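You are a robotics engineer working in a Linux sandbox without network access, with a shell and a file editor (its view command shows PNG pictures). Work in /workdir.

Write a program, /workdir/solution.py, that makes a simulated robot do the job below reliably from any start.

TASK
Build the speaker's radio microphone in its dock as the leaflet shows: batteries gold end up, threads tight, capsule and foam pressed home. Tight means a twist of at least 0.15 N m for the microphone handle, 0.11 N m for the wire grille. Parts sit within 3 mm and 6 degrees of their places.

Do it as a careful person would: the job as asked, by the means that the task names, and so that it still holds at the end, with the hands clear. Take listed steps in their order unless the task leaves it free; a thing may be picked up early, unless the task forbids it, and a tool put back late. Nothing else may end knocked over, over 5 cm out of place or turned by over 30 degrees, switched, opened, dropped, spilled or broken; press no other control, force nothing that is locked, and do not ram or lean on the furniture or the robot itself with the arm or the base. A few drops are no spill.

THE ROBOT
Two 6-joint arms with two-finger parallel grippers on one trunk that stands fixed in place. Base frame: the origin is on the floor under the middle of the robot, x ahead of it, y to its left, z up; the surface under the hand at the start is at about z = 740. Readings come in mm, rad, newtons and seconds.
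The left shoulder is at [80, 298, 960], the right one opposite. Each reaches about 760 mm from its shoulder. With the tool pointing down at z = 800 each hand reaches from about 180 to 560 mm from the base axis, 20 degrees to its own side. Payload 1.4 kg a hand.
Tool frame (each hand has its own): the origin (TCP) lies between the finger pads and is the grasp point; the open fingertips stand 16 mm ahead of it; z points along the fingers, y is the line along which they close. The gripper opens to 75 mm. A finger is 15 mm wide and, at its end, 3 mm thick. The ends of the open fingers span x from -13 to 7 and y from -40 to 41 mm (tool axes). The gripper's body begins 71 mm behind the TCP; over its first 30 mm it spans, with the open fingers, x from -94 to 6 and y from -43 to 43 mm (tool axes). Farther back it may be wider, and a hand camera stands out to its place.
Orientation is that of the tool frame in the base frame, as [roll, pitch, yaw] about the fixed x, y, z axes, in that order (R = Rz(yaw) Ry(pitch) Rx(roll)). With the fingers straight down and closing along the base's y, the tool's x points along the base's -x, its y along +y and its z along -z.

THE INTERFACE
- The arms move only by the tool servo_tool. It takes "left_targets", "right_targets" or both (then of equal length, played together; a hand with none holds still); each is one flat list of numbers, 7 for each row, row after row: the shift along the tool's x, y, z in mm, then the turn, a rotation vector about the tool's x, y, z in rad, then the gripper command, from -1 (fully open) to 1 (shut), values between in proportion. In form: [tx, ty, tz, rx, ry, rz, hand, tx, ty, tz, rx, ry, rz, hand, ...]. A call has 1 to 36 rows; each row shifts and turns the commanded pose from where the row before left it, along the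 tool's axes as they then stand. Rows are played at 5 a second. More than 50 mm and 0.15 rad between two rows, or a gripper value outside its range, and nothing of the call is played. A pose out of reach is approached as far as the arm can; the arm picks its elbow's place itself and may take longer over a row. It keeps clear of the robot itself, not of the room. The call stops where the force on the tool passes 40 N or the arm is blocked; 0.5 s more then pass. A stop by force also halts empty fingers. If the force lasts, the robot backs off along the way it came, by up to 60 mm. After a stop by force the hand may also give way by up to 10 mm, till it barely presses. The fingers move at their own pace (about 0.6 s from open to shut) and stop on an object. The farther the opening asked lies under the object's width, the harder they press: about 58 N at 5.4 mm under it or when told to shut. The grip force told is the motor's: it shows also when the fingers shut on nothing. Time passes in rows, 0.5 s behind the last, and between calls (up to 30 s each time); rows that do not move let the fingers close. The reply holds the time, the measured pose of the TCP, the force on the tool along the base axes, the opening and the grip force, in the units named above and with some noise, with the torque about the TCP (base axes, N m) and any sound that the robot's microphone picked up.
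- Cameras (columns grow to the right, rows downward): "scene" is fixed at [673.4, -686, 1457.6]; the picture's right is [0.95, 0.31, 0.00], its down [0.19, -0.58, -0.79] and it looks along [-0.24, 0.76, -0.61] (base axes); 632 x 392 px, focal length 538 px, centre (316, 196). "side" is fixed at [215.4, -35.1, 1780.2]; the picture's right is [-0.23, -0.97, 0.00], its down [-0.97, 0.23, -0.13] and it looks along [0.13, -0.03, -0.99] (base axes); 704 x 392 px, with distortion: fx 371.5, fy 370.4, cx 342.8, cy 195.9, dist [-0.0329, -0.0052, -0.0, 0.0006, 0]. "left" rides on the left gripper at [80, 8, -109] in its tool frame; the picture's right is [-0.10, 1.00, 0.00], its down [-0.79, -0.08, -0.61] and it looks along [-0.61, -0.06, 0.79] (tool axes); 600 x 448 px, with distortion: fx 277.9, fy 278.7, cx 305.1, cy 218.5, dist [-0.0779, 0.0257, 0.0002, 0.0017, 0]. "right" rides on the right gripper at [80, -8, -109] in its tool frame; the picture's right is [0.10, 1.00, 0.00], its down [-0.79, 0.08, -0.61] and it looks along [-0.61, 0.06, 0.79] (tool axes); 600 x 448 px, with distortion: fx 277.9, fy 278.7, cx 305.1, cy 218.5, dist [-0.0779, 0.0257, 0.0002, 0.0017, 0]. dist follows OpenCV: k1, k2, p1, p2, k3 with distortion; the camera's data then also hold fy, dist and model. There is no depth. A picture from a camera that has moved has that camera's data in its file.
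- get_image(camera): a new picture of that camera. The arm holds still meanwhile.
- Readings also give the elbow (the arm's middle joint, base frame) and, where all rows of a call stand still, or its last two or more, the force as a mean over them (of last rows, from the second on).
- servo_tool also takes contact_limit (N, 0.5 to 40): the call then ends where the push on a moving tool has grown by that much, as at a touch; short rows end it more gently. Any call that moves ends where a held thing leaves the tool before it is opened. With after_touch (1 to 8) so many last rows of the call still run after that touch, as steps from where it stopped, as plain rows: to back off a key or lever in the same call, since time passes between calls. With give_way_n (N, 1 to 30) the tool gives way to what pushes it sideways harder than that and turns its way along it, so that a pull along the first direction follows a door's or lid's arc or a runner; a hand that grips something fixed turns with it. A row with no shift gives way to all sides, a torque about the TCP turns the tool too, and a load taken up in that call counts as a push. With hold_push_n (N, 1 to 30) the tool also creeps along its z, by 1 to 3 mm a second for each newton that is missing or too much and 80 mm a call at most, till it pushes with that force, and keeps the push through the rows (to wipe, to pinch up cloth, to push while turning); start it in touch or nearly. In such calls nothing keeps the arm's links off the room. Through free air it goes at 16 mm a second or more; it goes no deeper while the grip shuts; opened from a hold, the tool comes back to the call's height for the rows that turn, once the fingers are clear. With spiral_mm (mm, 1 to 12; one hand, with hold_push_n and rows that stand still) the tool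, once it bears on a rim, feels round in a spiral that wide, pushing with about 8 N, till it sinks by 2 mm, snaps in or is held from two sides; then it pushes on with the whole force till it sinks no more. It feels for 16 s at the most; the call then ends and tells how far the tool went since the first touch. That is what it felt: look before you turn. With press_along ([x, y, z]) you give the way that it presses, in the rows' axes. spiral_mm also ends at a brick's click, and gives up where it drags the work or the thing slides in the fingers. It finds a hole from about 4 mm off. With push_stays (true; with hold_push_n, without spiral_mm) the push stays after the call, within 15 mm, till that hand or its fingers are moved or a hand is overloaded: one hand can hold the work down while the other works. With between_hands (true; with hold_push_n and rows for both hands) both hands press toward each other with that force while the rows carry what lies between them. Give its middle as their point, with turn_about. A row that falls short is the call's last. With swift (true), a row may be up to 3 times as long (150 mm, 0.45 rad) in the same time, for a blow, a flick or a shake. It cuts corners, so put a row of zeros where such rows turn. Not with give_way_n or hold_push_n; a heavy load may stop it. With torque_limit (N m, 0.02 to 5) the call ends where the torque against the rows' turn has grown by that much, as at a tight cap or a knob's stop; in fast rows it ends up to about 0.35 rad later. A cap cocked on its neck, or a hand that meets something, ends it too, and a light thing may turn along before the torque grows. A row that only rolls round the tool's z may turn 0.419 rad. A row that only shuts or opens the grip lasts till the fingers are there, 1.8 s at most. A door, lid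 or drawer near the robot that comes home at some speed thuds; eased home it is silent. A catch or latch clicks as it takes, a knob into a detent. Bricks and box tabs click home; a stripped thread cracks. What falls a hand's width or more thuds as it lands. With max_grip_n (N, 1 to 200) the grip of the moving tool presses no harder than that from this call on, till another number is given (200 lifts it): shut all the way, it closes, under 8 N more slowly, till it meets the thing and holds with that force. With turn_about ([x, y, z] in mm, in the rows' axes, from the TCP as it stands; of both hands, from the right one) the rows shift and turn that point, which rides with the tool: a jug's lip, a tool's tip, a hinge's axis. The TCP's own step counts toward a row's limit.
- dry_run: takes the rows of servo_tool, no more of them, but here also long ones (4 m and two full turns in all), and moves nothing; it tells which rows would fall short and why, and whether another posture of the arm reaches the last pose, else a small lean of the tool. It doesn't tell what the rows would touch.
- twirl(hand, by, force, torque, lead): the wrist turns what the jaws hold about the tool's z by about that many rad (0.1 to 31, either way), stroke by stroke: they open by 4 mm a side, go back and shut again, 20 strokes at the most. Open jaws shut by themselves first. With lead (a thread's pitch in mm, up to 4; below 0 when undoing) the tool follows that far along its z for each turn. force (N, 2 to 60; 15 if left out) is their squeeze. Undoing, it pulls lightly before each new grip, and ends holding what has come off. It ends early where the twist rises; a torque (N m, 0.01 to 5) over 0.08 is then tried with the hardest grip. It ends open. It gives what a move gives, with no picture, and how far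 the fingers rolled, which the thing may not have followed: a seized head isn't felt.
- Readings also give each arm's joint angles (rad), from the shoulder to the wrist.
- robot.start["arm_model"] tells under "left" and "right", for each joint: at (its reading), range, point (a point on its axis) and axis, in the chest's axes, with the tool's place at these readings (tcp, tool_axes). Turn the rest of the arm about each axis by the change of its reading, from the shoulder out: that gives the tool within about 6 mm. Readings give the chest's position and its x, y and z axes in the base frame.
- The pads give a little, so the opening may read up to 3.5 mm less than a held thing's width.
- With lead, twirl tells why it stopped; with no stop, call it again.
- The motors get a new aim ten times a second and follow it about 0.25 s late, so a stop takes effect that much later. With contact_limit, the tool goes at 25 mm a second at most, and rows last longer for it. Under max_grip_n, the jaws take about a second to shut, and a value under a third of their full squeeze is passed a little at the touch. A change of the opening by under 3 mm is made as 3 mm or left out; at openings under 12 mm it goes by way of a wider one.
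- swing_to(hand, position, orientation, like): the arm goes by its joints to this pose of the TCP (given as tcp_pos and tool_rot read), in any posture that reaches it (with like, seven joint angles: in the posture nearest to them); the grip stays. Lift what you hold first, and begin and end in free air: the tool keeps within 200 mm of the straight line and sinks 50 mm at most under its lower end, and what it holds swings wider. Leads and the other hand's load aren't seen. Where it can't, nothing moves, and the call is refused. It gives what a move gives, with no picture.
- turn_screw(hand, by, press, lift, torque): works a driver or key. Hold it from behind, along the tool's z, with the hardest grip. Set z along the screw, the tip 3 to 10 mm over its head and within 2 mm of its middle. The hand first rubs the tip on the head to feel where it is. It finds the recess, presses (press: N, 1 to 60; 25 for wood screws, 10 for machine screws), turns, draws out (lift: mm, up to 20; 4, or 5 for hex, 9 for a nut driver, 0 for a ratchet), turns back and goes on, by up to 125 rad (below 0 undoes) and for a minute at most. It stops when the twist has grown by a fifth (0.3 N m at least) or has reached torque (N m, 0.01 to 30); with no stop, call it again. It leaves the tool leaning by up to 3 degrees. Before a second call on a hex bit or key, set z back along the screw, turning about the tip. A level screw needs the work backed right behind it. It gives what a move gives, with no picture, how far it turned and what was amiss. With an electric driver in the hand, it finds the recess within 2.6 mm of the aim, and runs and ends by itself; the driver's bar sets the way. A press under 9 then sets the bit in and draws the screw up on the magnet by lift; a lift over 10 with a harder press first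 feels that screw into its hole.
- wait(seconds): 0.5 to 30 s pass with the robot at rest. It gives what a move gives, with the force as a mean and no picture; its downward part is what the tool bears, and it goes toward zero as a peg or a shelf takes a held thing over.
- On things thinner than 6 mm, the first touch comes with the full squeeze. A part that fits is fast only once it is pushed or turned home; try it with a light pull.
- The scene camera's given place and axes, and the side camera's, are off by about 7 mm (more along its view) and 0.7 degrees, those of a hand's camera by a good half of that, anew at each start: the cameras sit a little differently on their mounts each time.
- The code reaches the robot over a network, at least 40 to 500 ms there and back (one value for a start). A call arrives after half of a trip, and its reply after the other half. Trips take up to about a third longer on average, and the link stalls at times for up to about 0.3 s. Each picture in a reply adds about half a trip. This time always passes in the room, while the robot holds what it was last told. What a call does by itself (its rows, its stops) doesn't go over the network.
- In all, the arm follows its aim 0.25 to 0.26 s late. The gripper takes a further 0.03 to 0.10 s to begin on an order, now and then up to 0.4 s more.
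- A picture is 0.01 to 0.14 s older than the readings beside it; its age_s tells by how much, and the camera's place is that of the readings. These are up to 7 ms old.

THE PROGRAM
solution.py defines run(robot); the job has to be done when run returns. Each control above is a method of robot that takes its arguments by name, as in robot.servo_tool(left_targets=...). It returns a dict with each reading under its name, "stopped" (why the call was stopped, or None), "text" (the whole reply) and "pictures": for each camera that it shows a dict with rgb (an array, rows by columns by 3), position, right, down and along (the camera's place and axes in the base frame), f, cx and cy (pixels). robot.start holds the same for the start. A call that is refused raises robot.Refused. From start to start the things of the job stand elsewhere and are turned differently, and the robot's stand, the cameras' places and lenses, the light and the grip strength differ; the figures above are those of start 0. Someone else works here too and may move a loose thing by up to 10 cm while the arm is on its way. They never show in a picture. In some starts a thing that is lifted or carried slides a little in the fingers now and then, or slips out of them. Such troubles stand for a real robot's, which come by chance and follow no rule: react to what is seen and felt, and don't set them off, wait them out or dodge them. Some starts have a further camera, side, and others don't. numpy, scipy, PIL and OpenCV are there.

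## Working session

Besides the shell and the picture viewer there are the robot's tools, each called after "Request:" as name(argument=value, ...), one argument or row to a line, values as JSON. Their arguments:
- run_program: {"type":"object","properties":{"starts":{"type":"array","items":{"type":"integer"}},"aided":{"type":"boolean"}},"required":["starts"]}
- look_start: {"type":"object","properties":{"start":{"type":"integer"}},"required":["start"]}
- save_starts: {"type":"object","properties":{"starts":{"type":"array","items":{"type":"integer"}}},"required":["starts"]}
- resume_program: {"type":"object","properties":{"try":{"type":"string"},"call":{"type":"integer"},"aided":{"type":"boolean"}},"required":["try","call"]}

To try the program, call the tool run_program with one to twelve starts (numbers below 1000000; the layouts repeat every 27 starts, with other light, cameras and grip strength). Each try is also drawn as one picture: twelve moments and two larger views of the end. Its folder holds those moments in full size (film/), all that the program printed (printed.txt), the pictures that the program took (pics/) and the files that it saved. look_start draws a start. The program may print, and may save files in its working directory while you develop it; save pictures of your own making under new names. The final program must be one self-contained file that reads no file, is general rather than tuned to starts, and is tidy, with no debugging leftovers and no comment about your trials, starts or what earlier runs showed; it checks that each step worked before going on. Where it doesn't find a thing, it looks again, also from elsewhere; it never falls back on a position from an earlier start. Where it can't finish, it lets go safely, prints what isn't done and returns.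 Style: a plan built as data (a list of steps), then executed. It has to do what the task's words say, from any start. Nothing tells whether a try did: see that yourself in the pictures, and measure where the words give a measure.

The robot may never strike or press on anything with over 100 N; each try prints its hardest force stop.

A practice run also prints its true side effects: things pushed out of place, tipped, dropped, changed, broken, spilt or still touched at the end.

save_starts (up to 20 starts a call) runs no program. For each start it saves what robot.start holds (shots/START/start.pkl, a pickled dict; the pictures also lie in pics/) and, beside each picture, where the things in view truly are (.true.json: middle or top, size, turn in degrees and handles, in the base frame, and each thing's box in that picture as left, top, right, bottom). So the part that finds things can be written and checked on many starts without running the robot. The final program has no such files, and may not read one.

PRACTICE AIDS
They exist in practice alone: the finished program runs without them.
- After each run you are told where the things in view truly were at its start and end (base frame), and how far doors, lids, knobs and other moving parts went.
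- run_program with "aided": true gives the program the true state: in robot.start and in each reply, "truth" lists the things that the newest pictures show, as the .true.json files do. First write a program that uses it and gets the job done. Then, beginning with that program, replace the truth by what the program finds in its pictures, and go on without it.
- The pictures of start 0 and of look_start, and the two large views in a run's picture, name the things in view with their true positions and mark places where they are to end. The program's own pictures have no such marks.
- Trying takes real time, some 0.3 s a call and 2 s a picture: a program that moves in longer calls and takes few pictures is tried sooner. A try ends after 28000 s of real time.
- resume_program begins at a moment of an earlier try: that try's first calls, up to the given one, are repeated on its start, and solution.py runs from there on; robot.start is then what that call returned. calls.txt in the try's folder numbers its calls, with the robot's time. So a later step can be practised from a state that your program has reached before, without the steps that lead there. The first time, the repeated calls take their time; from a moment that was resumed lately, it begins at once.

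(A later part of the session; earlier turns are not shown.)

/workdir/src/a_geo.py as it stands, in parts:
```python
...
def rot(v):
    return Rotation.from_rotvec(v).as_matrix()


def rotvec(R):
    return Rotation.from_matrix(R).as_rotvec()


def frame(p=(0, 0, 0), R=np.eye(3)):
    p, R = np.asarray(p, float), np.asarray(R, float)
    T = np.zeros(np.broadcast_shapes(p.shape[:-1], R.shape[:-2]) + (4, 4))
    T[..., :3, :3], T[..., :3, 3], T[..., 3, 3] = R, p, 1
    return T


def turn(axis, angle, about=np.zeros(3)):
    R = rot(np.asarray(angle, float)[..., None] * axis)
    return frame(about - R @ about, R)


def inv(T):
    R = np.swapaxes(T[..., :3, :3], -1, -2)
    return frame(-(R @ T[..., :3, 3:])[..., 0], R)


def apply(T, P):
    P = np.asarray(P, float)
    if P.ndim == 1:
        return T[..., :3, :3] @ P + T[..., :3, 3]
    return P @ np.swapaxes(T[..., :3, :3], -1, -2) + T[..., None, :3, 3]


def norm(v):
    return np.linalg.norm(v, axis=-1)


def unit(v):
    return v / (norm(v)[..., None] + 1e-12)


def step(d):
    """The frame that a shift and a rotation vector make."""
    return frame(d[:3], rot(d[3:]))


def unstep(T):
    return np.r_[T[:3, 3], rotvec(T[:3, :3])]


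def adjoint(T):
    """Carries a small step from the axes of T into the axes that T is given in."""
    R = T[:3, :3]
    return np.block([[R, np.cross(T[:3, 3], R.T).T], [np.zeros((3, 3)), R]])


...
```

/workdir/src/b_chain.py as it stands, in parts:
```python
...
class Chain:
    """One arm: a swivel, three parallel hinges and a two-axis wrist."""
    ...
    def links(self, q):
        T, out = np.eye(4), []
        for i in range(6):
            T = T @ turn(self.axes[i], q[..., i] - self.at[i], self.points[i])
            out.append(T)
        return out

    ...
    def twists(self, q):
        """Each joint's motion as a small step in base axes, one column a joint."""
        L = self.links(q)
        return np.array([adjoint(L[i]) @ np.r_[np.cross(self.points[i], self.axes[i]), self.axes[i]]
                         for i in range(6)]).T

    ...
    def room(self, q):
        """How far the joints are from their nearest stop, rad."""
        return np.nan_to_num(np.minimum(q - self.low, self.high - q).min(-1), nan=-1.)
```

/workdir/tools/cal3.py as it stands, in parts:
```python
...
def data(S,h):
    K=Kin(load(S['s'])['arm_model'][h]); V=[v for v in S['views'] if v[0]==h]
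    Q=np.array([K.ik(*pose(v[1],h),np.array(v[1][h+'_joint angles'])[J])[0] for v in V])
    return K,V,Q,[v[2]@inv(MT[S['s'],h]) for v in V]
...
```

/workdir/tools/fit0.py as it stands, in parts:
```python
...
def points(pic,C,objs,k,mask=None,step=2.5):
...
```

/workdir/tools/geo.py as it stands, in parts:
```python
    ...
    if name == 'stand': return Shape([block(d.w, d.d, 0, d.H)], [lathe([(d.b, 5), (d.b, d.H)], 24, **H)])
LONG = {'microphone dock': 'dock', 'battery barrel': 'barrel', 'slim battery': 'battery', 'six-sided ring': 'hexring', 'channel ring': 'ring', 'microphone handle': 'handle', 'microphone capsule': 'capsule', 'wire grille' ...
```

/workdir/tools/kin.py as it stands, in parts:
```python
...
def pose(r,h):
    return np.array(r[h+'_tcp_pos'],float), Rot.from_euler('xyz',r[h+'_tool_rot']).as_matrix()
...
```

View /workdir/view/a.png

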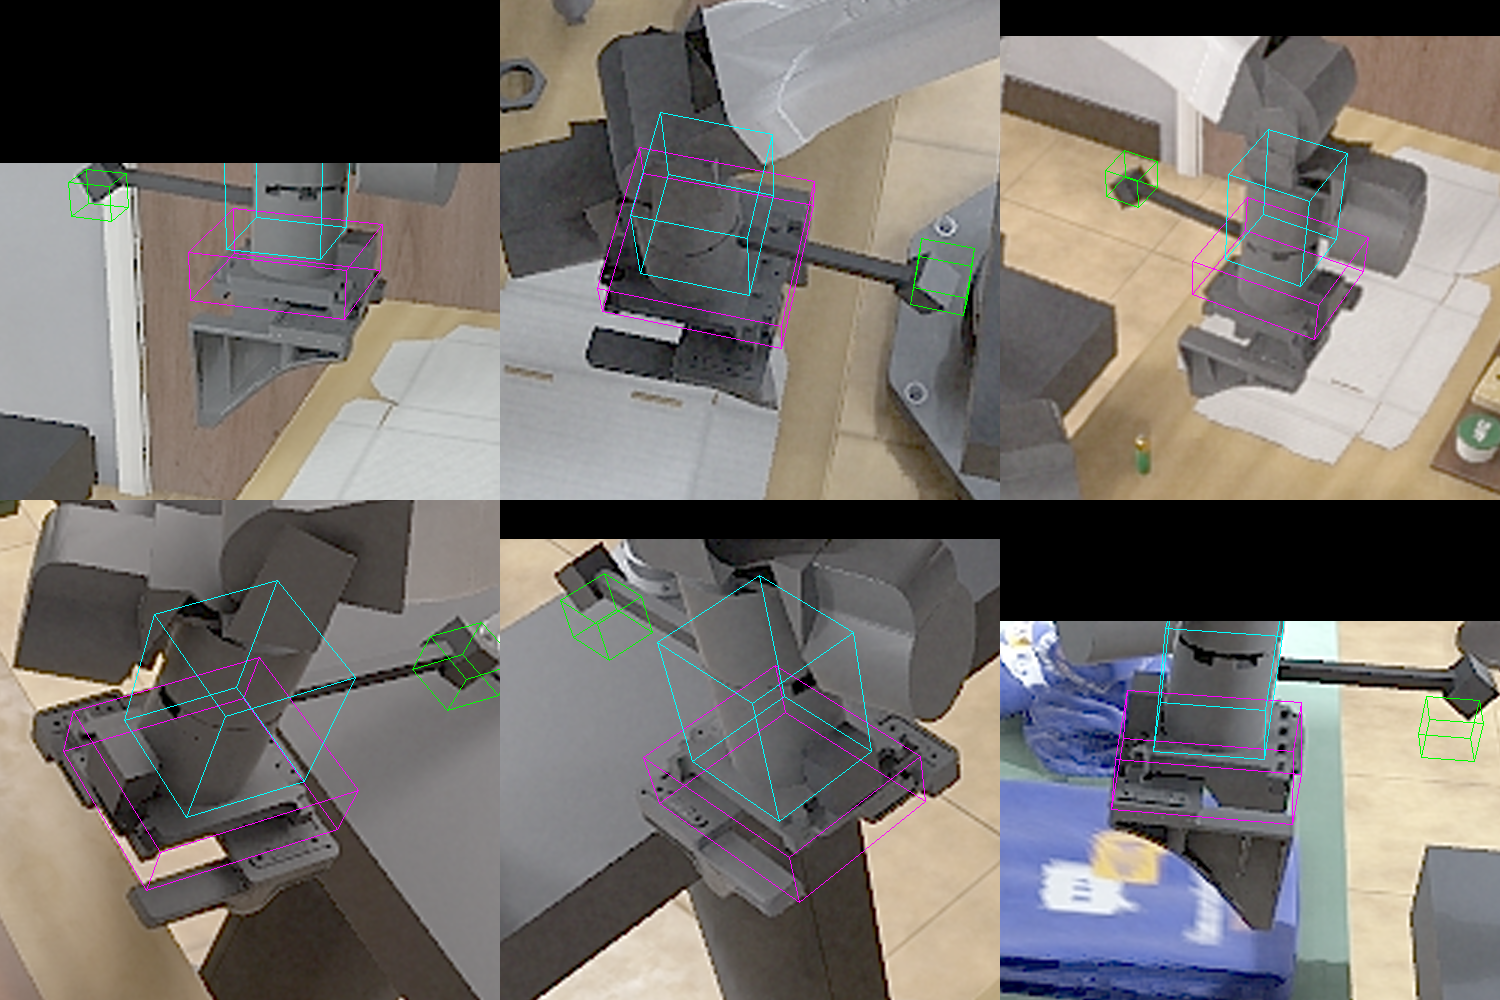

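```bash
cd /workdir
cat > src/c_shapes.py <<'E'
# ---------------------------------------------------------------- shapes

class Convex:
    """A convex solid spanned by a stack of polygons. Each edge keeps the normals of its two faces."""

    def __init__(self, rings, hollow=False):
        V = np.array(rings, float)
        W = np.roll(V, -1, 1)
        n = V.shape[1]
        side = unit(np.cross(W[1:] - V[:-1], V[1:] - W[:-1]))
        self.normals = np.vstack([side.reshape(-1, 3), -Z, Z])
        self.offsets = (self.normals * np.vstack([V[:-1].reshape(-1, 3), V[0, 0], V[-1, 0]])).sum(1)
        self.points = V.reshape(-1, 3)
        wall = -side if hollow else side
        faces = np.concatenate([np.tile(-Z, (1, n, 1)), wall, np.tile(Z, (1, n, 1))])
        groups = [(V, W, faces[:-1], faces[1:]), (V[:-1], V[1:], wall, np.roll(wall, 1, 1))]
        self.edges = np.concatenate([np.stack(g, 2).reshape(-1, 4, 3) for g in groups])
        low, high = self.points.min(0), self.points.max(0)
        self.middle, self.half, self.round = (low + high) / 2, (high - low) / 2, n > 4

    def span(self, eye, rays, margin):
        """The stretch of each ray that lies inside."""
        a, b = self.offsets + margin - self.normals @ eye, rays @ self.normals.T
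        t = a / np.where(np.abs(b) < 1e-9, 1e-9, b)
        return np.maximum(np.where(b < 0, t, 0).max(1), 0), np.minimum(np.where(b >= 0, t, 1).min(1), 1)

    def gap(self, P):
        """Distance to the enclosing cylinder or box."""
        d = np.abs(P - self.middle)
        if self.round:
            out = np.hypot(d[..., 0], d[..., 1]) - self.half[0]
        else:
            out = np.maximum(d[..., 0] - self.half[0], d[..., 1] - self.half[1])
        up = d[..., 2] - self.half[2]
        return np.hypot(np.maximum(out, 0), np.maximum(up, 0)) + np.minimum(np.maximum(out, up), 0)


def lathe(profile, n=40, x=0., hollow=False):
    a = (np.arange(n) + .5) * 2 * np.pi / n
    grow = 1 + (np.pi / n) ** 2 / 3 * (n > 6)
    return Convex([np.c_[x + grow * r * np.cos(a), grow * r * np.sin(a), np.full(n, z)] for r, z in profile], hollow)


def tube(r, z0, z1):
    return lathe([(r, z0), (r, z1)])


def bore(r, z0, z1, x=0.):
    return lathe([(r, z0), (r, z1)], 32, x, True)


def loft(levels, hollow=False):
    return Convex([[(x0, y0, z), (x1, y0, z), (x1, y1, z), (x0, y1, z)] for x0, x1, y0, y1, z in levels], hollow)


def block(w, d, z0, z1, x=0., hollow=False):
    return loft([(x - w / 2, x + w / 2, -d / 2, d / 2, z) for z in (z0, z1)], hollow)


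def dome(r, z0, height):
    return [(max(r * np.cos(a), .3), z0 + height * np.sin(a)) for a in np.linspace(0, np.pi / 2, 9)]


def stripe(r, z):
    edges = tube(r, z, z + 1).edges[:40].copy()
    edges[:, 2] = edges[:, 3]
    edges[:, 3] *= .5
    return edges


class Shape:
    """Solids less holes, upright on the origin. It looks the same `folds` times in a turn; 0 is round."""

    def __init__(self, solids, holes=(), lines=(), folds=0):
        self.solids, self.holes, self.folds = solids, holes, folds
        self.edges = np.concatenate([c.edges for c in (*solids, *holes)] + list(lines))
        self.sharp = (self.edges[:, 2] * self.edges[:, 3]).sum(1) < .8
        self.points = np.vstack([c.points for c in solids])
        self.middle = (self.points.min(0) + self.points.max(0)) / 2
        self.size = norm(self.points - self.middle).max()
        self.height, self.radius = self.points[:, 2].max(), norm(self.points[:, :2]).max()

    def gap(self, P):
        return np.min([c.gap(P) for c in self.solids], 0)

    def hides(self, eye, P, margin=-.05):
        rays, depth = P - eye, np.zeros(len(P))
        gaps = [h.span(eye, rays, -margin) for h in self.holes]
        for solid in self.solids:
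            a, b = solid.span(eye, rays, margin)
            depth += np.maximum(b - a, 0)
            for c, d in gaps:
                depth -= np.maximum(np.minimum(b, d) - np.maximum(a, c), 0)
        return depth * norm(rays) > .3

    def outline(self, eye, spacing):
        """Points on the edges that the eye sees, the edges' directions, and which of them are contours."""
        A, B, n1, n2 = self.edges.transpose(1, 0, 2)
        f1, f2 = ((eye - A) * n1).sum(1) > 0, ((eye - A) * n2).sum(1) > 0
        shown = (f1 != f2) | (self.sharp & f1)
        A, D, contour = A[shown], (B - A)[shown], (f1 != f2)[shown]
        run = np.r_[0, np.cumsum(norm(np.cross(D, unit(A - eye))))]
        s = np.arange(spacing / 2, run[-1], spacing)
        k = np.searchsorted(run, s) - 1
        P = A[k] + D[k] * ((s - run[k]) / (run[k + 1] - run[k]))[:, None]
        keep = ~self.hides(eye, P)
        return P[keep], unit(D[k[keep]]), contour[k[keep]]


def finger(side):
    levels = [(-94, 7, 3.6, 30, -71), (-64.96, 6.95, 3.64, 23.32, -50),
              (-28.37, 6.58, .69, 7.53, -11.31), (-5.74, 6.6, -.04, 2.76, 15.2)]
    levels = [(x0, x1, *sorted((side * y0, side * y1)), z) for x0, x1, y0, y1, z in levels]
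    return Shape([loft(levels[i:i + 2]) for i in range(3)], folds=1)


SHAPES = {
    'dock': Shape([lathe([(55.8, 0), (55.8, 12.3), (54.4, 14.1), (33.9, 17.9)], 56), lathe([(33.9, 17.9), (29.7, 29.8)])],
                  [block(24.25, 16.25, 8, 29.8, hollow=True)], folds=2),
    'barrel': Shape([block(23.1, 15.4, 0, 22), tube(18, 22, 67), tube(16.66, 67, 77)],
                    [bore(7.06, 40, 77, x) for x in (-7.97, 7.97)], folds=2),
    'battery': Shape([tube(6.71, 0, 48.6)], lines=[stripe(6.71, 34.8)]),
    'handle': Shape([lathe([(18.6, 0), (19.2, 78.1)]), tube(15.2, 78.1, 104.7)], [bore(5.9, 95, 104.7), bore(17, 0, 40)]),
    'six-sided ring': Shape([lathe([(25.44, 0), (25.44, 8)], 6)], [bore(15.9, 0, 8)], folds=6),
    'channel ring': Shape([tube(19.84, 0, 7.8)], [bore(16.07, 0, 7.8)]),
    'capsule': Shape([tube(5.79, 0, 8), tube(11.18, 8, 29.8)]),
    'grille': Shape([tube(18.8, 0, 12.6), lathe([(18, 12.6), (21.7, 18.7), (23.2, 23.4), *dome(23.7, 28.25, 23.7)], 32)]),
    'foam': Shape([lathe([(28.9, 0), *dome(29.45, 23, 25)], 32)]),
    'cell holder': Shape([block(150, 60, 0, 26)], folds=2),
    'capsule holder': Shape([block(43.7, 43.7, 0, 15.5)], [bore(6.3, 5, 15.5)], folds=4),
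}
FINGERS = {side: finger(side) for side in (-1, 1)}
PALM = Shape([block(100, 86, -101, -71, -44), lathe([(30, -200), (30, -101)], 12, -44)], folds=1)
E
cat > src/d_picture.py <<'E'
# ---------------------------------------------------------------- pictures

OPPONENT = np.array([[.4, .4, .4], [.85, -.85, 0], [.5, .5, -1]], np.float32)


class Picture:
    def __init__(self, data):
        self.rgb = data['rgb']
        self.focal = np.array([data['f'], data.get('fy', data['f'])])
        self.centre = np.array([data['cx'], data['cy']]) - .5
        self.lens = np.array(data.get('dist', np.zeros(5)), float)
        self.size = np.array(self.rgb.shape[1::-1])
        self.tones = cv2.GaussianBlur(self.rgb.astype(np.float32) @ OPPONENT.T, (0, 0), .7)
        self.slants = None

    def pixel(self, P):
        depth = np.maximum(P[..., 2], 1.)
        x, y = P[..., 0] / depth, P[..., 1] / depth
        k1, k2, p1, p2, k3 = self.lens
        r = np.minimum(x * x + y * y, 3.)
        d = 1 + r * (k1 + r * (k2 + r * k3))
        return self.centre + self.focal * np.stack([x * d + 2 * p1 * x * y + p2 * (r + 2 * x * x),
                                                    y * d + 2 * p2 * x * y + p1 * (r + 2 * y * y)], -1)

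    def ray(self, uv):
        P = np.concatenate([(uv - self.centre) / self.focal, np.ones_like(uv[..., :1])], -1)
        for _ in range(6):
            P[..., :2] += (uv - self.pixel(P)) / self.focal
        return P

    def inside(self, uv, rim=3):
        return ((uv > rim) & (uv < self.size - 1 - rim)).all(-1)

    def flow(self, M, P):
        """How the pixels of a thing's points move with a small step of that thing: points by 2 by 6."""
        Q = apply(M, P)
        G = (self.pixel(Q[:, None] + .05 * M[:3, :3].T) - self.pixel(Q)[:, None]).transpose(0, 2, 1) / .05
        return np.concatenate([G, np.cross(P[:, None], G)], 2)

    @staticmethod
    def sample(image, uv):
        uv = uv.astype(np.float32)
        return cv2.remap(image, uv[..., 0], uv[..., 1], cv2.INTER_LINEAR, borderMode=cv2.BORDER_REPLICATE)

    def find_edges(self, uv, normals, reach):
        """Along each normal, the offset of the most telling colour step, and its strength."""
        s = np.arange(-reach - 1.5, reach + 1.51, .5)
        line = uv[:, None] + s[:, None] * normals[:, None]
        along = (normals[:, ::-1] * [1, -1])[:, None]
        profile = sum(self.sample(self.tones, line + k * along) for k in (-1, 0, 1)) / 3
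        g = norm(profile[:, 2:] - profile[:, :-2])
        peak = (g[:, 1:-1] >= g[:, :-2]) & (g[:, 1:-1] > g[:, 2:])
        merit = np.sqrt(g[:, 1:-1]) * peak * np.exp(-.5 * (s[2:-2] / (.6 * reach)) ** 2)
        i, k = np.arange(len(uv)), merit.argmax(1) + 1
        a, b, c = g[i, k - 1], g[i, k], g[i, k + 1]
        return s[k + 1] + .25 * np.clip((a - c) / np.minimum(a - 2 * b + c, -1e-6), -1, 1), b * (merit.max(1) > 0)

    def match(self, uv, normals, reach):
        """How well an outline fits the picture's edges at each shift of up to `reach` pixels."""
        if self.slants is None:
            gx, gy = (cv2.Sobel(self.tones, -1, *order, scale=.125) for order in ((1, 0), (0, 1)))
            xx, xy, yy = (gx * gx).sum(2), (gx * gy).sum(2), (gy * gy).sum(2)
            total = xx + yy + 1e-6
            shares = [(np.cos(a) ** 2 * xx + np.sin(2 * a) * xy + np.sin(a) ** 2 * yy) / total
                      for a in np.arange(12) * np.pi / 12]
            self.slants = np.array([cv2.GaussianBlur((share ** 4 * np.sqrt(total / (total + 36))).astype(np.float32),
                                                     (0, 0), .8) for share in shares])
        slant = np.round(np.arctan2(normals[:, 1], normals[:, 0]) * 12 / np.pi).astype(int) % 12
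        s = np.arange(-reach, reach + 1)
        u, v = (np.clip(np.round(uv[:, [i]]).astype(int) + s, 0, self.size[i] - 1) for i in (0, 1))
        return self.slants[slant[:, None, None], v[:, :, None], u[:, None, :]].mean(0)
E
cat > src/e_belief.py <<'E'
# ---------------------------------------------------------------- what is where

class Belief:
    """One Kalman filter over the arms' reading errors, the cameras' mounts and the poses of all things."""

    def __init__(self):
        self.cov, self.members = np.zeros((0, 0)), []

    def enrol(self, member, count):
        self.cov = np.pad(self.cov, (0, count))
        self.members.append(member)
        return slice(len(self.cov) - count, len(self.cov))

    def relation(self, thing, other):
        """How a change of the state steps the thing, in its own axes, against the other."""
        J = thing.jacobian() - (other.jacobian() if other else 0)
        return adjoint(inv(thing.world())) @ J

    def doubt(self, thing, other):
        H = self.relation(thing, other)
        return H @ self.cov @ H.T

    def fuse(self, H, information, pull):
        PH = self.cov @ H.T
        gain = PH @ np.linalg.inv(np.eye(len(H)) + information @ H @ PH)
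        self.cov = self.cov - gain @ information @ PH.T
        self.cov = (self.cov + self.cov.T) / 2
        for member in self.members:
            member.correct(gain @ pull)


class Thing:
    """A rigid thing with a pose on its parent: a hand, another thing, or None for the room."""

    def __init__(self, belief, name, shape=None, pose=None, parent=None):
        self.belief, self.name, self.shape, self.pose, self.parent = belief, name, shape, pose, parent
        self.slot = belief.enrol(self, 6)
        self.sightings, self.misses = 0, 0

    def world(self):
        return self.parent.world() @ self.pose if self.parent else self.pose

    def middle(self):
        return apply(self.world(), self.shape.middle)

    def jacobian(self):
        J = self.parent.jacobian() if self.parent else np.zeros((6, len(self.belief.cov)))
        J[:, self.slot] += adjoint(self.world())
        return J

    def correct(self, change):
        if self.pose is not None:
            self.pose = self.pose @ step(change[self.slot])

    def put(self, parent, pose, sigma, axes=None):
        self.parent, self.pose, self.misses = parent, pose, 0
        self.belief.cov[self.slot] = self.belief.cov[:, self.slot] = 0
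        self.loosen(sigma, axes)

    def loosen(self, sigma, axes=None):
        """Adds doubt: shifts and turns about `axes`, a frame on the parent; by default the thing's own."""
        A = np.eye(6) if axes is None else adjoint(inv(self.pose) @ axes)
        self.belief.cov[self.slot, self.slot] += A * np.square(sigma) @ A.T

    def lay(self, pose, spread, twist):
        """Takes the thing to rest on the table near that pose."""
        self.put(None, pose, [spread, spread, .2, .003, .003, twist], frame(apply(pose, self.shape.middle)))


Outline = namedtuple('Outline', 'points pixels normals flow contour share')
Fit = namedtuple('Fit', 'step information pull score share count')


class View:
    """A picture from a hand's camera, laid over the belief."""

    def __init__(self, picture, camera, bodies):
        self.picture, self.camera, self.bodies, self.belief = picture, camera, bodies, camera.belief

    def placed(self, thing):
        return inv(self.camera.world()) @ thing.world()

    def blockers(self, thing):
        """The other bodies that may stand in the line of sight."""
        to_camera = inv(self.camera.world())
        middle = apply(to_camera, thing.middle())
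        found = []
        for body in self.bodies:
            if body is not thing and body.pose is not None:
                M = to_camera @ body.world()
                c = apply(M, body.shape.middle)
                t = np.clip(c @ middle / (middle @ middle), 0, 1)
                if norm(c - t * middle) < body.shape.size + t * thing.shape.size + 10:
                    found.append((body.shape, inv(M)))
        return found

    def hidden(self, P, blockers):
        out = np.zeros(len(P), bool)
        for shape, M in blockers:
            out |= shape.hides(M[:3, 3], apply(M, P), 1.)
        return out

    def outline(self, shape, M, blockers, spacing=2.5):
        pic, middle = self.picture, apply(M, shape.middle)
        if middle[2] < 50 or not pic.inside(pic.pixel(middle), -shape.size * pic.focal[0] / middle[2]):
            return None
        P, D, contour = shape.outline(inv(M)[:3, 3], spacing * middle[2] / pic.focal[0])
        if shape in FINGERS.values():
            keep = contour & (P[:, 2] > -38) & ((np.abs(D[:, 2]) > .1) | (P[:, 2] > 0))
            P, D, contour = P[keep], D[keep], contour[keep]
        uv = pic.pixel(apply(M, P))
        keep = pic.inside(uv) & ~self.hidden(apply(M, P), blockers)
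        if keep.sum() < 8:
            return None
        P, D, uv = P[keep], D[keep], uv[keep]
        normals = unit(pic.pixel(apply(M, P + .1 * D)) - uv)[:, ::-1] * [-1, 1]
        flow = (pic.flow(M, P) * normals[:, :, None]).sum(1)
        flow[:, 5] *= shape.folds > 0
        return Outline(P, uv, normals, flow, contour[keep], keep.mean())

    def search(self, pixels, normals, doubt):
        """The likeliest shift of an outline whose place in the picture has that covariance."""
        reach = int(min(3.5 * np.sqrt(np.linalg.eigvalsh(doubt)[1]) + 2, 60))
        shifts = np.stack(np.meshgrid(*[np.arange(-reach, reach + 1)] * 2), -1)
        distance = (shifts @ np.linalg.inv(doubt + np.eye(2)) * shifts).sum(-1)
        score = self.picture.match(pixels, normals, reach) * (1 - np.minimum(distance, 100) / 100)
        return shifts.reshape(-1, 2)[score.argmax()].astype(float), score.max()

    def align(self, things):
        """Turns a camera that is still poorly known till all outlines fit at once."""
        things = [t for t in things if t.pose is not None and self.outline(t.shape, self.placed(t), self.blockers(t), 8)]
        if len(things) < 2:
            return
        anchor = min(things, key=lambda t: np.trace(self.belief.doubt(t, self.camera)[3:5, 3:5]))
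        M = self.placed(anchor)
        G = self.picture.flow(M, anchor.shape.middle[None])[0]
        doubt = G @ self.belief.doubt(anchor, self.camera) @ G.T
        if np.trace(doubt) < 2 * 4 ** 2:
            return
        best, best_score = None, 0
        for roll in np.radians(np.arange(-8, 8.1, 2)):
            C = turn(Z, roll)
            for wide in (doubt, 9 * np.eye(2)):
                lines = [o for o in (self.outline(t.shape, C @ self.placed(t), self.blockers(t), 7) for t in things) if o]
                if not lines:
                    break
                pixels = np.vstack([o.pixels for o in lines])
                shift, score = self.search(pixels, np.vstack([o.normals for o in lines]), wide)
                a, b = unit(self.picture.ray(pixels.mean(0) + np.array([0 * shift, shift])))
                C = frame(R=rot(np.cross(a, b))) @ C
            if lines and score > best_score:
                best, best_score = C, score
        if best_score > .2:
            goals = [self.picture.pixel(apply(best @ self.placed(t), t.shape.middle)) for t in things]
            for thing, goal in zip(things, goals):
                M = self.placed(thing)
                H = self.picture.flow(M, thing.shape.middle[None])[0] @ self.belief.relation(thing, self.camera)
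                self.belief.fuse(H, np.eye(2) / 6 ** 2, (goal - self.picture.pixel(apply(M, thing.shape.middle))) / 6 ** 2)

    def fit(self, thing, searching=True):
        """Fits the thing's edges to the picture, from where the belief has it."""
        shape, M, blockers = thing.shape, self.placed(thing), self.blockers(thing)
        line = self.outline(shape, M, blockers)
        if line is None:
            return None
        S = self.belief.doubt(thing, self.camera)
        G = self.picture.flow(M, line.points.mean(0)[None])[0]
        doubt, d = G @ S @ G.T, np.zeros(6)
        if searching and np.trace(doubt) > 2:
            d = S @ G.T @ np.linalg.solve(doubt + .1 * np.eye(2), self.search(line.pixels, line.normals, doubt)[0])
        unsure = np.sqrt((line.flow @ S * line.flow).sum(1).max())
        for reach in (5, 4, 3, 3, 2, 2)[0 if unsure > 2 else 3:]:
            line = self.outline(shape, M @ step(d), blockers)
            if line is None:
                return None
            offset, strength = self.picture.find_edges(line.pixels, line.normals, reach)
            goal = offset + line.flow @ d
            for _ in range(3):
                miss = goal - line.flow @ d
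                weight = 4 * strength ** 2 / (strength ** 2 + 25) / (1 + (miss / (.2 * reach)) ** 2)
                information, pull = line.flow.T * weight @ line.flow, line.flow.T @ (weight * goal)
                d = S @ np.linalg.solve(np.eye(6) + information @ S, pull)
        hits = (np.abs(goal - line.flow @ d) < .8) * strength ** 2 / (strength ** 2 + 16)
        return Fit(d, information, pull, np.average(hits, weights=1. + 2 * line.contour), line.share, len(hits))

    def adopt(self, thing, fit):
        """Fuses a fit, allowing for the errors that all edges of a thing share."""
        M = self.placed(thing)
        middle = apply(M, thing.shape.middle)
        mm = .12 * norm(middle) / self.picture.focal[0]
        angle = mm / min(thing.shape.size, 1.5 * thing.shape.radius)
        sight = M[:3, :3].T @ unit(middle)
        shared = np.diag([mm] * 3 + [angle] * 3) ** 2
        shared[:3, :3] += np.outer(sight, sight) * (1.5 * angle * norm(middle)) ** 2
        A = adjoint(frame(thing.shape.middle))
        soften = np.linalg.inv(np.eye(6) + fit.information @ A @ shared @ A.T)
        self.belief.fuse(self.belief.relation(thing, self.camera), soften @ fit.information, soften @ fit.pull)
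E
sed -i '1i from collections import namedtuple\n' src/a_geo.py
```

```text
(no output)
```

```bash
cd /workdir; cat > src/f_arm.py <<'E'
# ---------------------------------------------------------------- an arm and its hand

MOUNTS = {'left': frame([80.2, 8., -109.4], rot([-.4963, -.5472, 1.6014])),
          'right': frame([80.2, -7.9, -108.4], rot([-.5334, -.4836, 1.4152]))}
FULL_OPENING = 75.
DEAD_BAND = np.array([3, 13, 4, 2, 3.5, 4.5]) * 1e-3
OFFSET_DOUBT = np.array([12, 15, 15, 60, 25, 45]) * 1e-3
SAG, SAG_DOUBT = np.array([0, 1, 1, 8, 8, 0]) * 1e-3, np.array([0, 2, 3, 6, 6, 6]) * 1e-3
SLOP = np.array([1.8, 1, 1, 1.5, 1.5, 2]) * 1e-3


def hand_balls(opening):
    """Spheres that fill the hand, in tool axes: x, y, z, radius."""
    balls = [(x, y, -86, 16) for x in (-79, -56, -32, -9) for y in (-28, 0, 28)]
    balls += [(-44, 0, -120, 31), (-44, 0, -160, 34), (86, 0, -117, 24)] + [(x, 0, -120, 8) for x in (5, 25, 45)]
    for z, back, inner, r in ((13.7, -5.7, 0, 1.5), (7, -12, .2, 2.1), (-1, -19, .4, 2.7), (-11, -28, .7, 3.5),
                              (-22, -39, 1.5, 5), (-35, -51, 2.5, 7), (-50, -70, 3.6, 10), (-63, -94, 3.6, 13)):
        for x in np.linspace(back + r, 6.7 - r, 2 if z > 10 else 3 if z > -5 else 4):
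            balls += [(x, side * (opening / 2 + inner + r), z, r) for side in (-1, 1)]
    return np.array(balls, float)


class Arm:
    """Joint angles `q` here are the links' true angles; `reading` is what the motors tell."""

    def __init__(self, name, start, belief):
        self.name, self.belief, self.side = name, belief, 1 if name == 'left' else -1
        self.chain = Chain(start['arm_model'][name], start['chest position'])
        self.base = Thing(belief, 'base')
        self.base.put(None, frame(self.chain.foot), [12, 10, 6, .008, .012, .002])
        self.slot = belief.enrol(self, 18)
        belief.cov[self.slot, self.slot] = np.diag(np.r_[OFFSET_DOUBT, SAG_DOUBT, SLOP] ** 2)
        self.errors, self.usual_weight = np.r_[np.zeros(6), SAG, np.zeros(6)], self.chain.weight(self.chain.at)
        self.camera = Thing(belief, 'camera')
        self.camera.put(self, MOUNTS[name], [2.5, 2.5, 4.5, .005, .005, .005])
        self.fingers = {side: Thing(belief, 'finger', shape, frame(), self) for side, shape in FINGERS.items()}
        self.palm = Thing(belief, 'palm', PALM, frame(), self)
        self.reading, self.load, self.opening = None, None, FULL_OPENING
        self.read(start)
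        self.aim, self.lag, self.droop = self.reading, np.zeros(6), np.zeros(6)

    def read(self, reply):
        told = frame(reply[self.name + '_tcp_pos'], Rotation.from_euler('xyz', reply[self.name + '_tool_rot']).as_matrix())
        reading = self.chain.ik(told)
        if not np.abs(reading - np.array(reply[self.name + '_joint angles'])[JOINTS]).max() < .05:
            reading = np.array(reply[self.name + '_joint angles'])[JOINTS]
        if self.reading is not None:
            keep = np.ones(len(self.belief.cov))
            slop = np.arange(self.slot.stop - 6, self.slot.stop)
            moved = np.abs(reading - self.reading).max()
            keep[slop] = np.exp(-moved / .4 - min(moved / .05, .15))
            self.errors[12:] *= keep[slop]
            self.belief.cov *= np.outer(keep, keep)
            self.belief.cov[slop, slop] += (1 - keep[slop] ** 2) * SLOP ** 2
        self.reading, self.width = reading, reply[self.name + '_gripper_width']
        self.force, self.torque = np.array(reply[self.name + '_force']), np.array(reply[self.name + '_ft_torque'])
        self.weight = self.chain.weight(reading) - self.usual_weight
        for side, thing in self.fingers.items():
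            thing.pose = frame([0, side * self.width / 2, 0])
        self.correct(np.zeros(len(self.belief.cov)))

    def error(self, weight):
        return self.errors[:6] + self.errors[6:12] * weight + self.errors[12:]

    def correct(self, change):
        self.errors = self.errors + change[self.slot]
        self.q = self.reading + self.error(self.weight)
        self.stand = self.base.pose @ frame(-self.chain.foot)
        self.pose, self.twists = self.fk(self.q), adjoint(self.stand) @ self.chain.twists(self.q)

    def world(self):
        return self.pose

    def jacobian(self):
        J = self.base.jacobian()
        J[:, self.slot] = np.c_[self.twists, self.twists * self.weight, self.twists]
        return J

    def fk(self, q):
        return self.stand @ self.chain.fk(q)

    def ik(self, T):
        return self.chain.ik(inv(self.stand) @ T)

    def room(self, q):
        return self.chain.room(q - self.errors[:6])

    def balls(self, q, opening):
        """Centres of the spheres that fill the hand and the links, and their radii."""
        chain, hand = self.chain, hand_balls(opening)
        L, P = [self.stand @ T for T in chain.links(q)], chain.points
        limbs = [(3, chain.wrist + 62 * chain.axes[4], 42), (3, P[3], 52)]
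        limbs += [(2, P[2] + t * (P[3] - P[2]), 42) for t in (0, .25, .5, .75)]
        limbs += [(1, P[1] + t * (P[2] - P[1]), 42) for t in (-.15, .1, .35, .6)]
        centres = np.concatenate([apply(L[5] @ chain.tool, hand[:, :3]),
                                  np.stack([apply(L[k], c) for k, c, _ in limbs], -2)], -2)
        return centres, np.r_[hand[:, 3], [r for _, _, r in limbs]]

    def aims(self, path, pace=1.):
        """The motors' aims, row by row, along a path of joint angles, with friction and droop allowed for."""
        out, at, lag = [], self.reading, self.lag
        for q in path:
            goal = q - self.error(self.chain.weight(q) - self.usual_weight)
            lag = np.where(np.abs(goal - at) > .0025, DEAD_BAND * np.sign(goal - at), lag)
            first, last = out[-1] if out else self.aim, goal + lag + self.droop
            T = self.chain.fk(np.linspace(first, last, 9))
            shift = norm(np.diff(T[:, :3, 3], axis=0)).max() * 8
            angle = norm(rotvec((inv(T[:-1]) @ T[1:])[:, :3, :3])).max() * 8
            out += list(np.linspace(first, last, int(max(shift / 40, angle / .135) / pace) + 2)[1:])
            at = goal
        return np.array(out), lag

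    def rows(self, poses):
        grip = float(np.clip(1 - 2 * self.opening / FULL_OPENING, -1, 1))
        return [[*map(float, unstep(inv(a) @ b)), grip] for a, b in zip(poses, poses[1:])]
E
cat > src/g_cell.py <<'E'
# ---------------------------------------------------------------- the robot at its table

PARTS = ['dock', 'barrel', 'battery', 'battery', 'handle', 'six-sided ring', 'channel ring', 'capsule', 'grille', 'foam']
FIXTURES = ['cell holder', 'capsule holder']
SHELF = block(250, 920, 790, 865, 45)


class Setback(Exception):
    """An attempt failed in a way that another attempt may mend."""


class Cell:
    """Moves the arms clear of what is known, and keeps the belief up to date from pictures."""

    def __init__(self, robot):
        self.robot, self.belief = robot, Belief()
        self.arms = [Arm(name, robot.start, self.belief) for name in ('left', 'right')]
        self.things = [Thing(self.belief, name, SHAPES[name]) for name in PARTS + FIXTURES]
        self.low, self.high = np.array([150., -450.]), np.array([480., 450.])
        self.reply = robot.start

    def other(self, arm):
        return self.arms[arm is self.arms[0]]

    def call(self, control, **arguments):
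        self.reply = getattr(self.robot, control)(**arguments)
        for arm in self.arms:
            arm.read(self.reply)
        return self.reply

    def play(self, arm, rows, **options):
        """Plays rows; tells why they stopped, or None."""
        for i in range(0, len(rows), 36):
            flat = [number for row in rows[i:i + 36] for number in row]
            stopped = self.call('servo_tool', **{arm.name + '_targets': flat}, **options)['stopped']
            if stopped:
                arm.aim = arm.reading
                return stopped
        return None

    def follow(self, arm, path, pace=1., free=True, **options):
        aims, lag = arm.aims(path, pace)
        stopped = self.play(arm, arm.rows(arm.chain.fk(np.vstack([arm.aim, aims]))), **options)
        arm.lag = lag
        if not stopped:
            arm.aim = aims[-1]
            if free:
                miss = path[-1] - arm.q
                arm.droop = arm.droop + np.where(np.abs(miss) > .012, .9, .4) * miss
        return stopped

    def slide(self, arm, goal, pace=1., **options):
        """Moves the tool along a straight line."""
        start = arm.world()
        swing = rotvec(goal[:3, :3] @ start[:3, :3].T)
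        t = np.linspace(0, 1, int(max(norm((goal - start)[:3, 3]) / 20, norm(swing) / .2)) + 2)[1:, None]
        path = arm.ik(frame(start[:3, 3] + t * (goal - start)[:3, 3], rot(t * swing) @ start[:3, :3]))
        if arm.room(path).min() < -.01:
            raise Setback(f'the {arm.name} hand does not reach')
        return self.follow(arm, path, pace, **options)

    def settle(self, arm, goal, within=1.5, tries=3):
        for _ in range(tries):
            if norm(unstep(inv(goal) @ arm.world()) * [1, 1, 1, 80, 80, 50]) > within:
                self.follow(arm, [arm.ik(goal)])

    def grip(self, arm, opening, **options):
        arm.opening = float(np.clip(opening, 0, FULL_OPENING))
        self.play(arm, arm.rows([frame()] * 2), **options)

    def clearance(self, arm, q, opening, ignore=(), load=None):
        """The least gap, mm, between the arm in each posture and everything else; `load` is points in tool axes."""
        P, r = arm.balls(q, opening)
        hand, own = slice(0, len(r) - 10), slice(len(r) - 4, len(r))
        gaps = [(norm(P[:, hand, None] - P[:, None, own]) - r[hand, None] - r[own]).min((1, 2))]
        if load is not None:
            P, r = np.concatenate([apply(arm.fk(q), load), P], 1), np.r_[np.zeros(len(load)), r]
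        other = self.other(arm)
        Q, s = other.balls(other.q, other.width)
        Q, s, big = Q[s > 12], s[s > 12], r > 7
        gaps.append((norm(P[:, big, None] - Q) - r[big, None] - s).min((1, 2)) - 25)
        x, y, height = P[..., 0], P[..., 1], P[..., 2] - TABLE
        beside = np.maximum(self.low[1] - y, y - self.high[1])
        field = np.min([(self.high[0] + 15 + .7 * height - x) * .8, np.maximum(60 - beside, height - 90)], 0)
        gaps += [(field - r).min(1), (SHELF.gap(P - arm.stand[:3, 3] * [0, 0, 0]) - r)[:, :-4].min(1)]
        gaps.append((height - r * np.where(r > 4, 1.4, 1))[:, r > 0].min(1) * 2 + 6)
        for thing in self.things:
            if thing.pose is not None and thing not in ignore and thing is not arm.load:
                gaps.append((thing.shape.gap(apply(inv(thing.world()), P)) - r).min(1))
        return np.min(gaps, 0)

    def route(self, arm, goal):
        """The shortest clear way by the joints to that posture, over up to two stops."""
        start, opening = arm.q, max(arm.width, arm.opening)
        load = apply(arm.load.pose, arm.load.shape.skin) if arm.load else None
        stops = []
        for q in (start, goal):
            T = arm.fk(q)
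            inward = unit((arm.base.pose[:3, 3] - T[:3, 3]) * [1, 1, 0])
            stops += [arm.ik(frame(up * Z + back * inward) @ T)
                      for up, back in ((50, 0), (110, 0), (170, 0), (0, 70), (70, 70), (140, 140), (50, -60))]
            stops += [np.r_[q[0], *bends, np.pi / 2, q[5]] for bends in ((0, 1.7, 1.35), (.1, 1.25, 1.1), (.5, .85, .8))]
        stops = [q for q in stops if arm.room(q) > .02]
        ways = [[]] + [[a] for a in stops] + [[a, b] for a in stops for b in stops if a is not b]
        ways = [np.array([start, *way, goal]) for way in ways]
        ends = self.clearance(arm, np.array([start, goal]), opening, load=load)
        best, best_slack = None, -np.inf
        for way in sorted(ways, key=lambda w: norm(np.diff(w, axis=0) * [1, 1, 1, .6, .6, .3]).sum()):
            Q = np.vstack([np.linspace(a, b, int(np.abs((b - a) * [1, 1, 1, .6, .6, .4]).max() / .04) + 2)
                           for a, b in zip(way, way[1:])])
            P = arm.fk(Q)[:, :3, 3]
            need = np.min([0 * P[:, 0] + 30, *(ends[i] - 3 + .2 * norm(P - P[i]) for i in (0, -1))], 0)
            slack = (self.clearance(arm, Q, opening, load=load) - need).min()
            if load is not None:
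                slack = min(slack, (apply(arm.fk(Q), load)[..., 2].min(1) - TABLE - need + 10).min())
            if slack > best_slack:
                best, best_slack = way[1:], slack
            if slack >= 0:
                break
        if best_slack < -12:
            raise Setback(f'the {arm.name} arm has no clear way')
        return best

    def travel(self, arm, goal):
        if self.follow(arm, self.route(arm, goal)):
            raise Setback(f'the {arm.name} arm was stopped on its way')

    def park(self, arm):
        goal = arm.ik(frame(arm.base.pose[:3, 3] * [1, 1, 0] + 1010 * Z) @ turn(Z, .9 * arm.side) @ frame(240 * X) @ DOWN)
        if np.abs(goal - arm.q).max() > .2:
            self.travel(arm, goal)

    def bodies(self):
        return self.things + [body for arm in self.arms for body in (arm.palm, *arm.fingers.values())]

    def look(self, arm):
        """Takes a picture and fuses all that is recognised in it."""
        picture = Picture(self.call('get_image', camera=arm.name)['pictures'][arm.name])
        view = View(picture, arm.camera, self.bodies())
        view.seen = {}
        if not arm.load:
            for thing in arm.fingers.values():
                fit = view.fit(thing)
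                if fit and fit.score > .6:
                    view.adopt(thing, fit)
        view.align(self.things)
        known = [t for t in self.things if t.pose is not None]
        for thing in sorted(known, key=lambda t: -t.shape.size / norm(apply(view.placed(t), t.shape.middle))):
            fit = view.fit(thing)
            if fit:
                view.seen[thing] = fit
                if fit.score > .45 and fit.count > 20:
                    view.adopt(thing, fit)
        return view

    def survey_poses(self, arm):
        for x, y, z, yaw, tilt in ((290, 330, 980, 0, 0), (420, 340, 980, 15, 25), (440, 190, 960, -40, 28),
                                   (400, 30, 950, -15, 25), (280, 30, 960, -55, 0), (270, 170, 970, 15, -3)):
            yield frame([x, y * arm.side, z]) @ turn(Z, np.radians(yaw) * arm.side) @ turn(Y, -np.radians(tilt)) @ DOWN
E
python3 - <<'E'
s=open('/workdir/src/c_shapes.py').read()
s=s.replace("""norm(self.points[:, :2]).max()

""","""norm(self.points[:, :2]).max()
        ring = turn(Z, np.arange(12) * np.pi / 6)[:, :3, 0]
        self.skin = np.vstack([c.middle + ring * c.half + t * c.half[2] * Z for c in solids
                               for t in np.linspace(-1, 1, int(c.half[2] / 12) + 2)])

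""",1)
open('/workdir/src/c_shapes.py','w').write(s)
E
cat > tools/dev.py <<'E'
# development harness: loads src/*.py into one namespace, adds logging and truth helpers
import glob, pickle, time, sys, os
for _f in sorted(glob.glob('/workdir/src/*.py')): exec(compile(open(_f).read(), _f, 'exec'))
np.set_printoptions(precision=1, suppress=True, linewidth=170)
LONG = {'microphone dock': 'dock', 'battery barrel': 'barrel', 'slim battery': 'battery', 'six-sided ring': 'six-sided ring', 'channel ring': 'channel ring', 'microphone handle': 'handle', 'microphone capsule': 'capsule', 'wire grille': 'grille', 'foam windscreen': 'foam', 'cell holder': 'cell holder', 'capsule holder': 'capsule holder'}
def tpose(t):
    n = LONG[t['name']]; S = SHAPES[n]; yaw = np.radians(t['yaw'])
    if t['tilt'] < 45: return frame([*t['centre'][:2], t['foot_top_z'][0]]) @ turn(Z, yaw)
    c = np.array(t['centre'], float); c[2] = 740 + S.radius
    return frame(c) @ turn(Z, yaw + np.pi) @ turn(Y, np.pi / 2) @ frame(-S.middle)
class Spy:
    """wraps the robot; logs every call and reply"""
    def __init__(s, robot):
        s.robot, s.start, s.Refused, s.log, s.T = robot, robot.start, robot.Refused, [('start', {}, robot.start)], {}
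        s.note(robot.start)
    def note(s, r):
        t = r.get('truth') or []
        for n in set(x['name'] for x in t):
            if n in LONG: s.T[LONG[n]] = [x for x in t if x['name'] == n]
    def __getattr__(s, name):
        def f(**k):
            r = getattr(s.robot, name)(**k); s.log.append((name, k, r)); s.note(r)
            if r.get('stopped'): print('   [%d] stopped: %s' % (len(s.log) - 1, r['stopped']))
            return r
        return f
    def save(s): pickle.dump(s.log, open('log.pkl', 'wb'))
    def extra(s):
        return ' | '.join(l for l in s.log[-1][2]['text'].split('\n') if not l.startswith(('left_', 'right_', 'chest', 'time', 'left joints', 'right joints')))
class Replay:
    """plays a log back as a robot"""
    class Refused(Exception): pass
    def __init__(s, path): s.log = pickle.load(open(path, 'rb')); s.start = s.log[0][2]; s.i = 0
    def __getattr__(s, name):
        def f(**k):
            s.i += 1; assert s.log[s.i][0] == name, (s.i, name, s.log[s.i][0]); return s.log[s.i][2]
        return f
def seed(cell, truth, spread=8):
    for t in truth or []:
        if t['name'] in LONG:
            same = [x for x in cell.things if x.name == LONG[t['name']]]; T = tpose(t)
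            if any(x.pose is not None and (len(same) == 1 or norm(x.world()[:3, 3] - T[:3, 3]) < 35) for x in same): continue
            for x in same:
                if x.pose is None: x.lay(T, spread, .05); break
def draw(view, s=2, g=.7):
    pic = view.picture; im = cv2.resize((255 * (pic.rgb / 255.) ** g).astype(np.uint8), None, fx=s, fy=s, interpolation=cv2.INTER_CUBIC)
    for t in view.bodies:
        if t.pose is None or t.name == 'palm': continue
        o = view.outline(t.shape, view.placed(t), view.blockers(t), 3.5)
        if o:
            for u in o.pixels: cv2.circle(im, tuple(np.round((u + .5) * s - .5).astype(int)), 1, (255, 0, 255), -1)
    return im
def save(im, path): cv2.imwrite(path, im[..., ::-1])
def sheet(ims, cols, path):
    h = max(i.shape[0] for i in ims); w = max(i.shape[1] for i in ims); S = np.zeros(((len(ims) + cols - 1) // cols * h, cols * w, 3), np.uint8)
    for n, i in enumerate(ims): S[n // cols * h:n // cols * h + i.shape[0], n % cols * w:n % cols * w + i.shape[1]] = i
    save(S, path)
E
cat > solution.py <<'E'
exec(open('/workdir/tools/dev.py').read())
def run(robot):
    spy=Spy(robot); c=Cell(spy)
    try:
        seed(c,robot.start.get('truth'))
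        for a in c.arms: c.park(a)
        for a in c.arms:
            for T in c.survey_poses(a):
                q=a.ik(T)
                if a.room(q)<.02: print('skip',T[:3,3],q); continue
                c.travel(a,q); t=time.process_time(); v=c.look(a); seed(c,c.reply.get('truth'))
                print(a.name,(a.world()-T)[:3,3],' '.join('%s %.2f'%(t.name[:4],f.score) for t,f in v.seen.items()),round(time.process_time()-t,2))
            c.park(a)
        for a in c.arms: print(a.errors*1e3,unstep(a.base.pose@frame(-a.chain.foot)))
    finally: spy.save()
E
```

```text
(no output)
```

Request:
run_program(
  starts=[16],
  aided=true,
)

```text
start 16: the program crashed; ended at 9 s after 4 calls; force stops 0; side effects: none; picture: runs/009_start16/film.png
truly, at the start (base frame, mm): microphone dock middle [402.0, -94.0, 755.0], turned -11.0 degrees; battery barrel middle [198.0, -29.0, 778.0], turned -150.0 degrees; slim battery middle [522.0, -6.0, 765.0], turned -92.0 degrees; slim battery middle [232.0, 73.0, 765.0], turned 179.0 degrees; six-sided ring middle [446.0, 54.0, 744.0], turned 48.0 degrees; channel ring middle [412.0, -331.0, 744.0], turned 156.0 degrees; microphone handle middle [440.0, 183.0, 760.0], turned -128.0 degrees; microphone capsule middle [501.0, -88.0, 751.0], turned -113.0 degrees; wire grille middle [266.0, -120.0, 766.0], turned -41.0 degrees; foam windscreen middle [495.0, -253.0, 763.0], turned 103.0 degrees; cell holder middle [298.0, 63.0, 753.0], turned -90.0 degrees; capsule holder middle [298.0, -222.0, 748.0], turned -90.0 degrees; pizza box inner wall middle [326.0, 318.0, 741.0], turned to 0.0 degrees (shut 90.0, open 0.0); pizza box wall top middle [326.0, 346.0, 741.0], turned to -0.0 degrees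 (shut 90.0, open 0.0); pizza box front wall middle [326.0, 374.0, 741.0], turned to -0.0 degrees (shut 90.0, open 0.0); pizza box left front ear middle [215.0, 374.0, 741.0], turned to -0.0 degrees (shut 90.0, open 0.0)
truly, at the end (base frame, mm): microphone dock middle [402.0, -94.0, 755.0], turned -11.0 degrees; battery barrel middle [198.0, -29.0, 778.0], turned -150.0 degrees; slim battery middle [522.0, -6.0, 765.0], turned -92.0 degrees; slim battery middle [232.0, 73.0, 765.0], turned 179.0 degrees; six-sided ring middle [446.0, 54.0, 744.0], turned 48.0 degrees; channel ring middle [412.0, -331.0, 744.0], turned 156.0 degrees; microphone handle middle [440.0, 183.0, 760.0], turned -128.0 degrees; microphone capsule middle [501.0, -88.0, 751.0], turned -113.0 degrees; wire grille middle [266.0, -120.0, 766.0], turned -41.0 degrees; foam windscreen middle [495.0, -253.0, 763.0], turned 103.0 degrees; pizza box inner wall middle [326.0, 318.0, 741.0], turned to 0.0 degrees (shut 90.0, open 0.0); pizza box wall top middle [326.0, 346.0, 741.0], turned to -0.0 degrees (shut 90.0, open 0.0); pizza box front wall middle [326.0, 374.0, 741.0], turned to -0.0 degrees (shut 90.0, open 0.0); pizza box left front ear middle [215.0, 374.0, 741.0], turned to -0.0 degrees (shut 90.0, open 0.0); folded blue t-shirt middle [289.0, -587.0, 769.0], turned -89.0 degrees; folded blue t-shirt middle [285.0, -585.0, 749.0], turned -91.0 degrees
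truly, parts that move: pizza box inner wall turns from 90 (shut) to 0 (open) degrees: 0 at the start, 0 to 0 on the way, 0 at the end; pizza box wall top turns from 90 (shut) to 0 (open) degrees: -0 at the start, -0 to -0 on the way, -0 at the end; pizza box front wall turns from 90 (shut) to 0 (open) degrees: -0 at the start, -0 to -0 on the way, -0 at the end; pizza box left front ear turns from 90 (shut) to 0 (open) degrees: -0 at the start, -0 to -0 on the way, -0 at the end; pizza box left side turns from 90 (shut) to 0 (open) degrees: 0 at the start, 0 to 0 on the way, 0 at the end; pizza box left back ear turns from 90 (shut) to 0 (open) degrees: 0 at the start, 0 to 0 on the way, 0 at the end
/workdir/src/b_chain.py:68: RuntimeWarning: invalid value encountered in scalar divide
  lift = np.angle(goal / (upper + fore * np.exp(1j * bend)))
Traceback (most recent call last):
  File "solution.py", line 11, in run
    c.travel(a,q); t=time.process_time(); v=c.look(a); seed(c,c.reply.get('truth'))
                                            ~~~~~~^^^
  File "/workdir/src/g_cell.py", line 138, in look
    picture = Picture(self.call('get_image', camera=arm.name)['pictures'][arm.name])
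                      ~~~~~~~~~^^^^^^^^^^^^^^^^^^^^^^^^^^^^^^
  File "/workdir/src/g_cell.py", line 28, in call
    arm.read(self.reply)
    ~~~~~~~~^^^^^^^^^^^^
  File "/workdir/src/f_arm.py", line 43, in read
    told = frame(reply[self.name + '_tcp_pos'], Rotation.from_euler('xyz', reply[self.name + '_tool_rot']).as_matrix())
                 ~~~~~^^^^^^^^^^^^^^^^^^^^^^^^
KeyError: 'left_tcp_pos'
```

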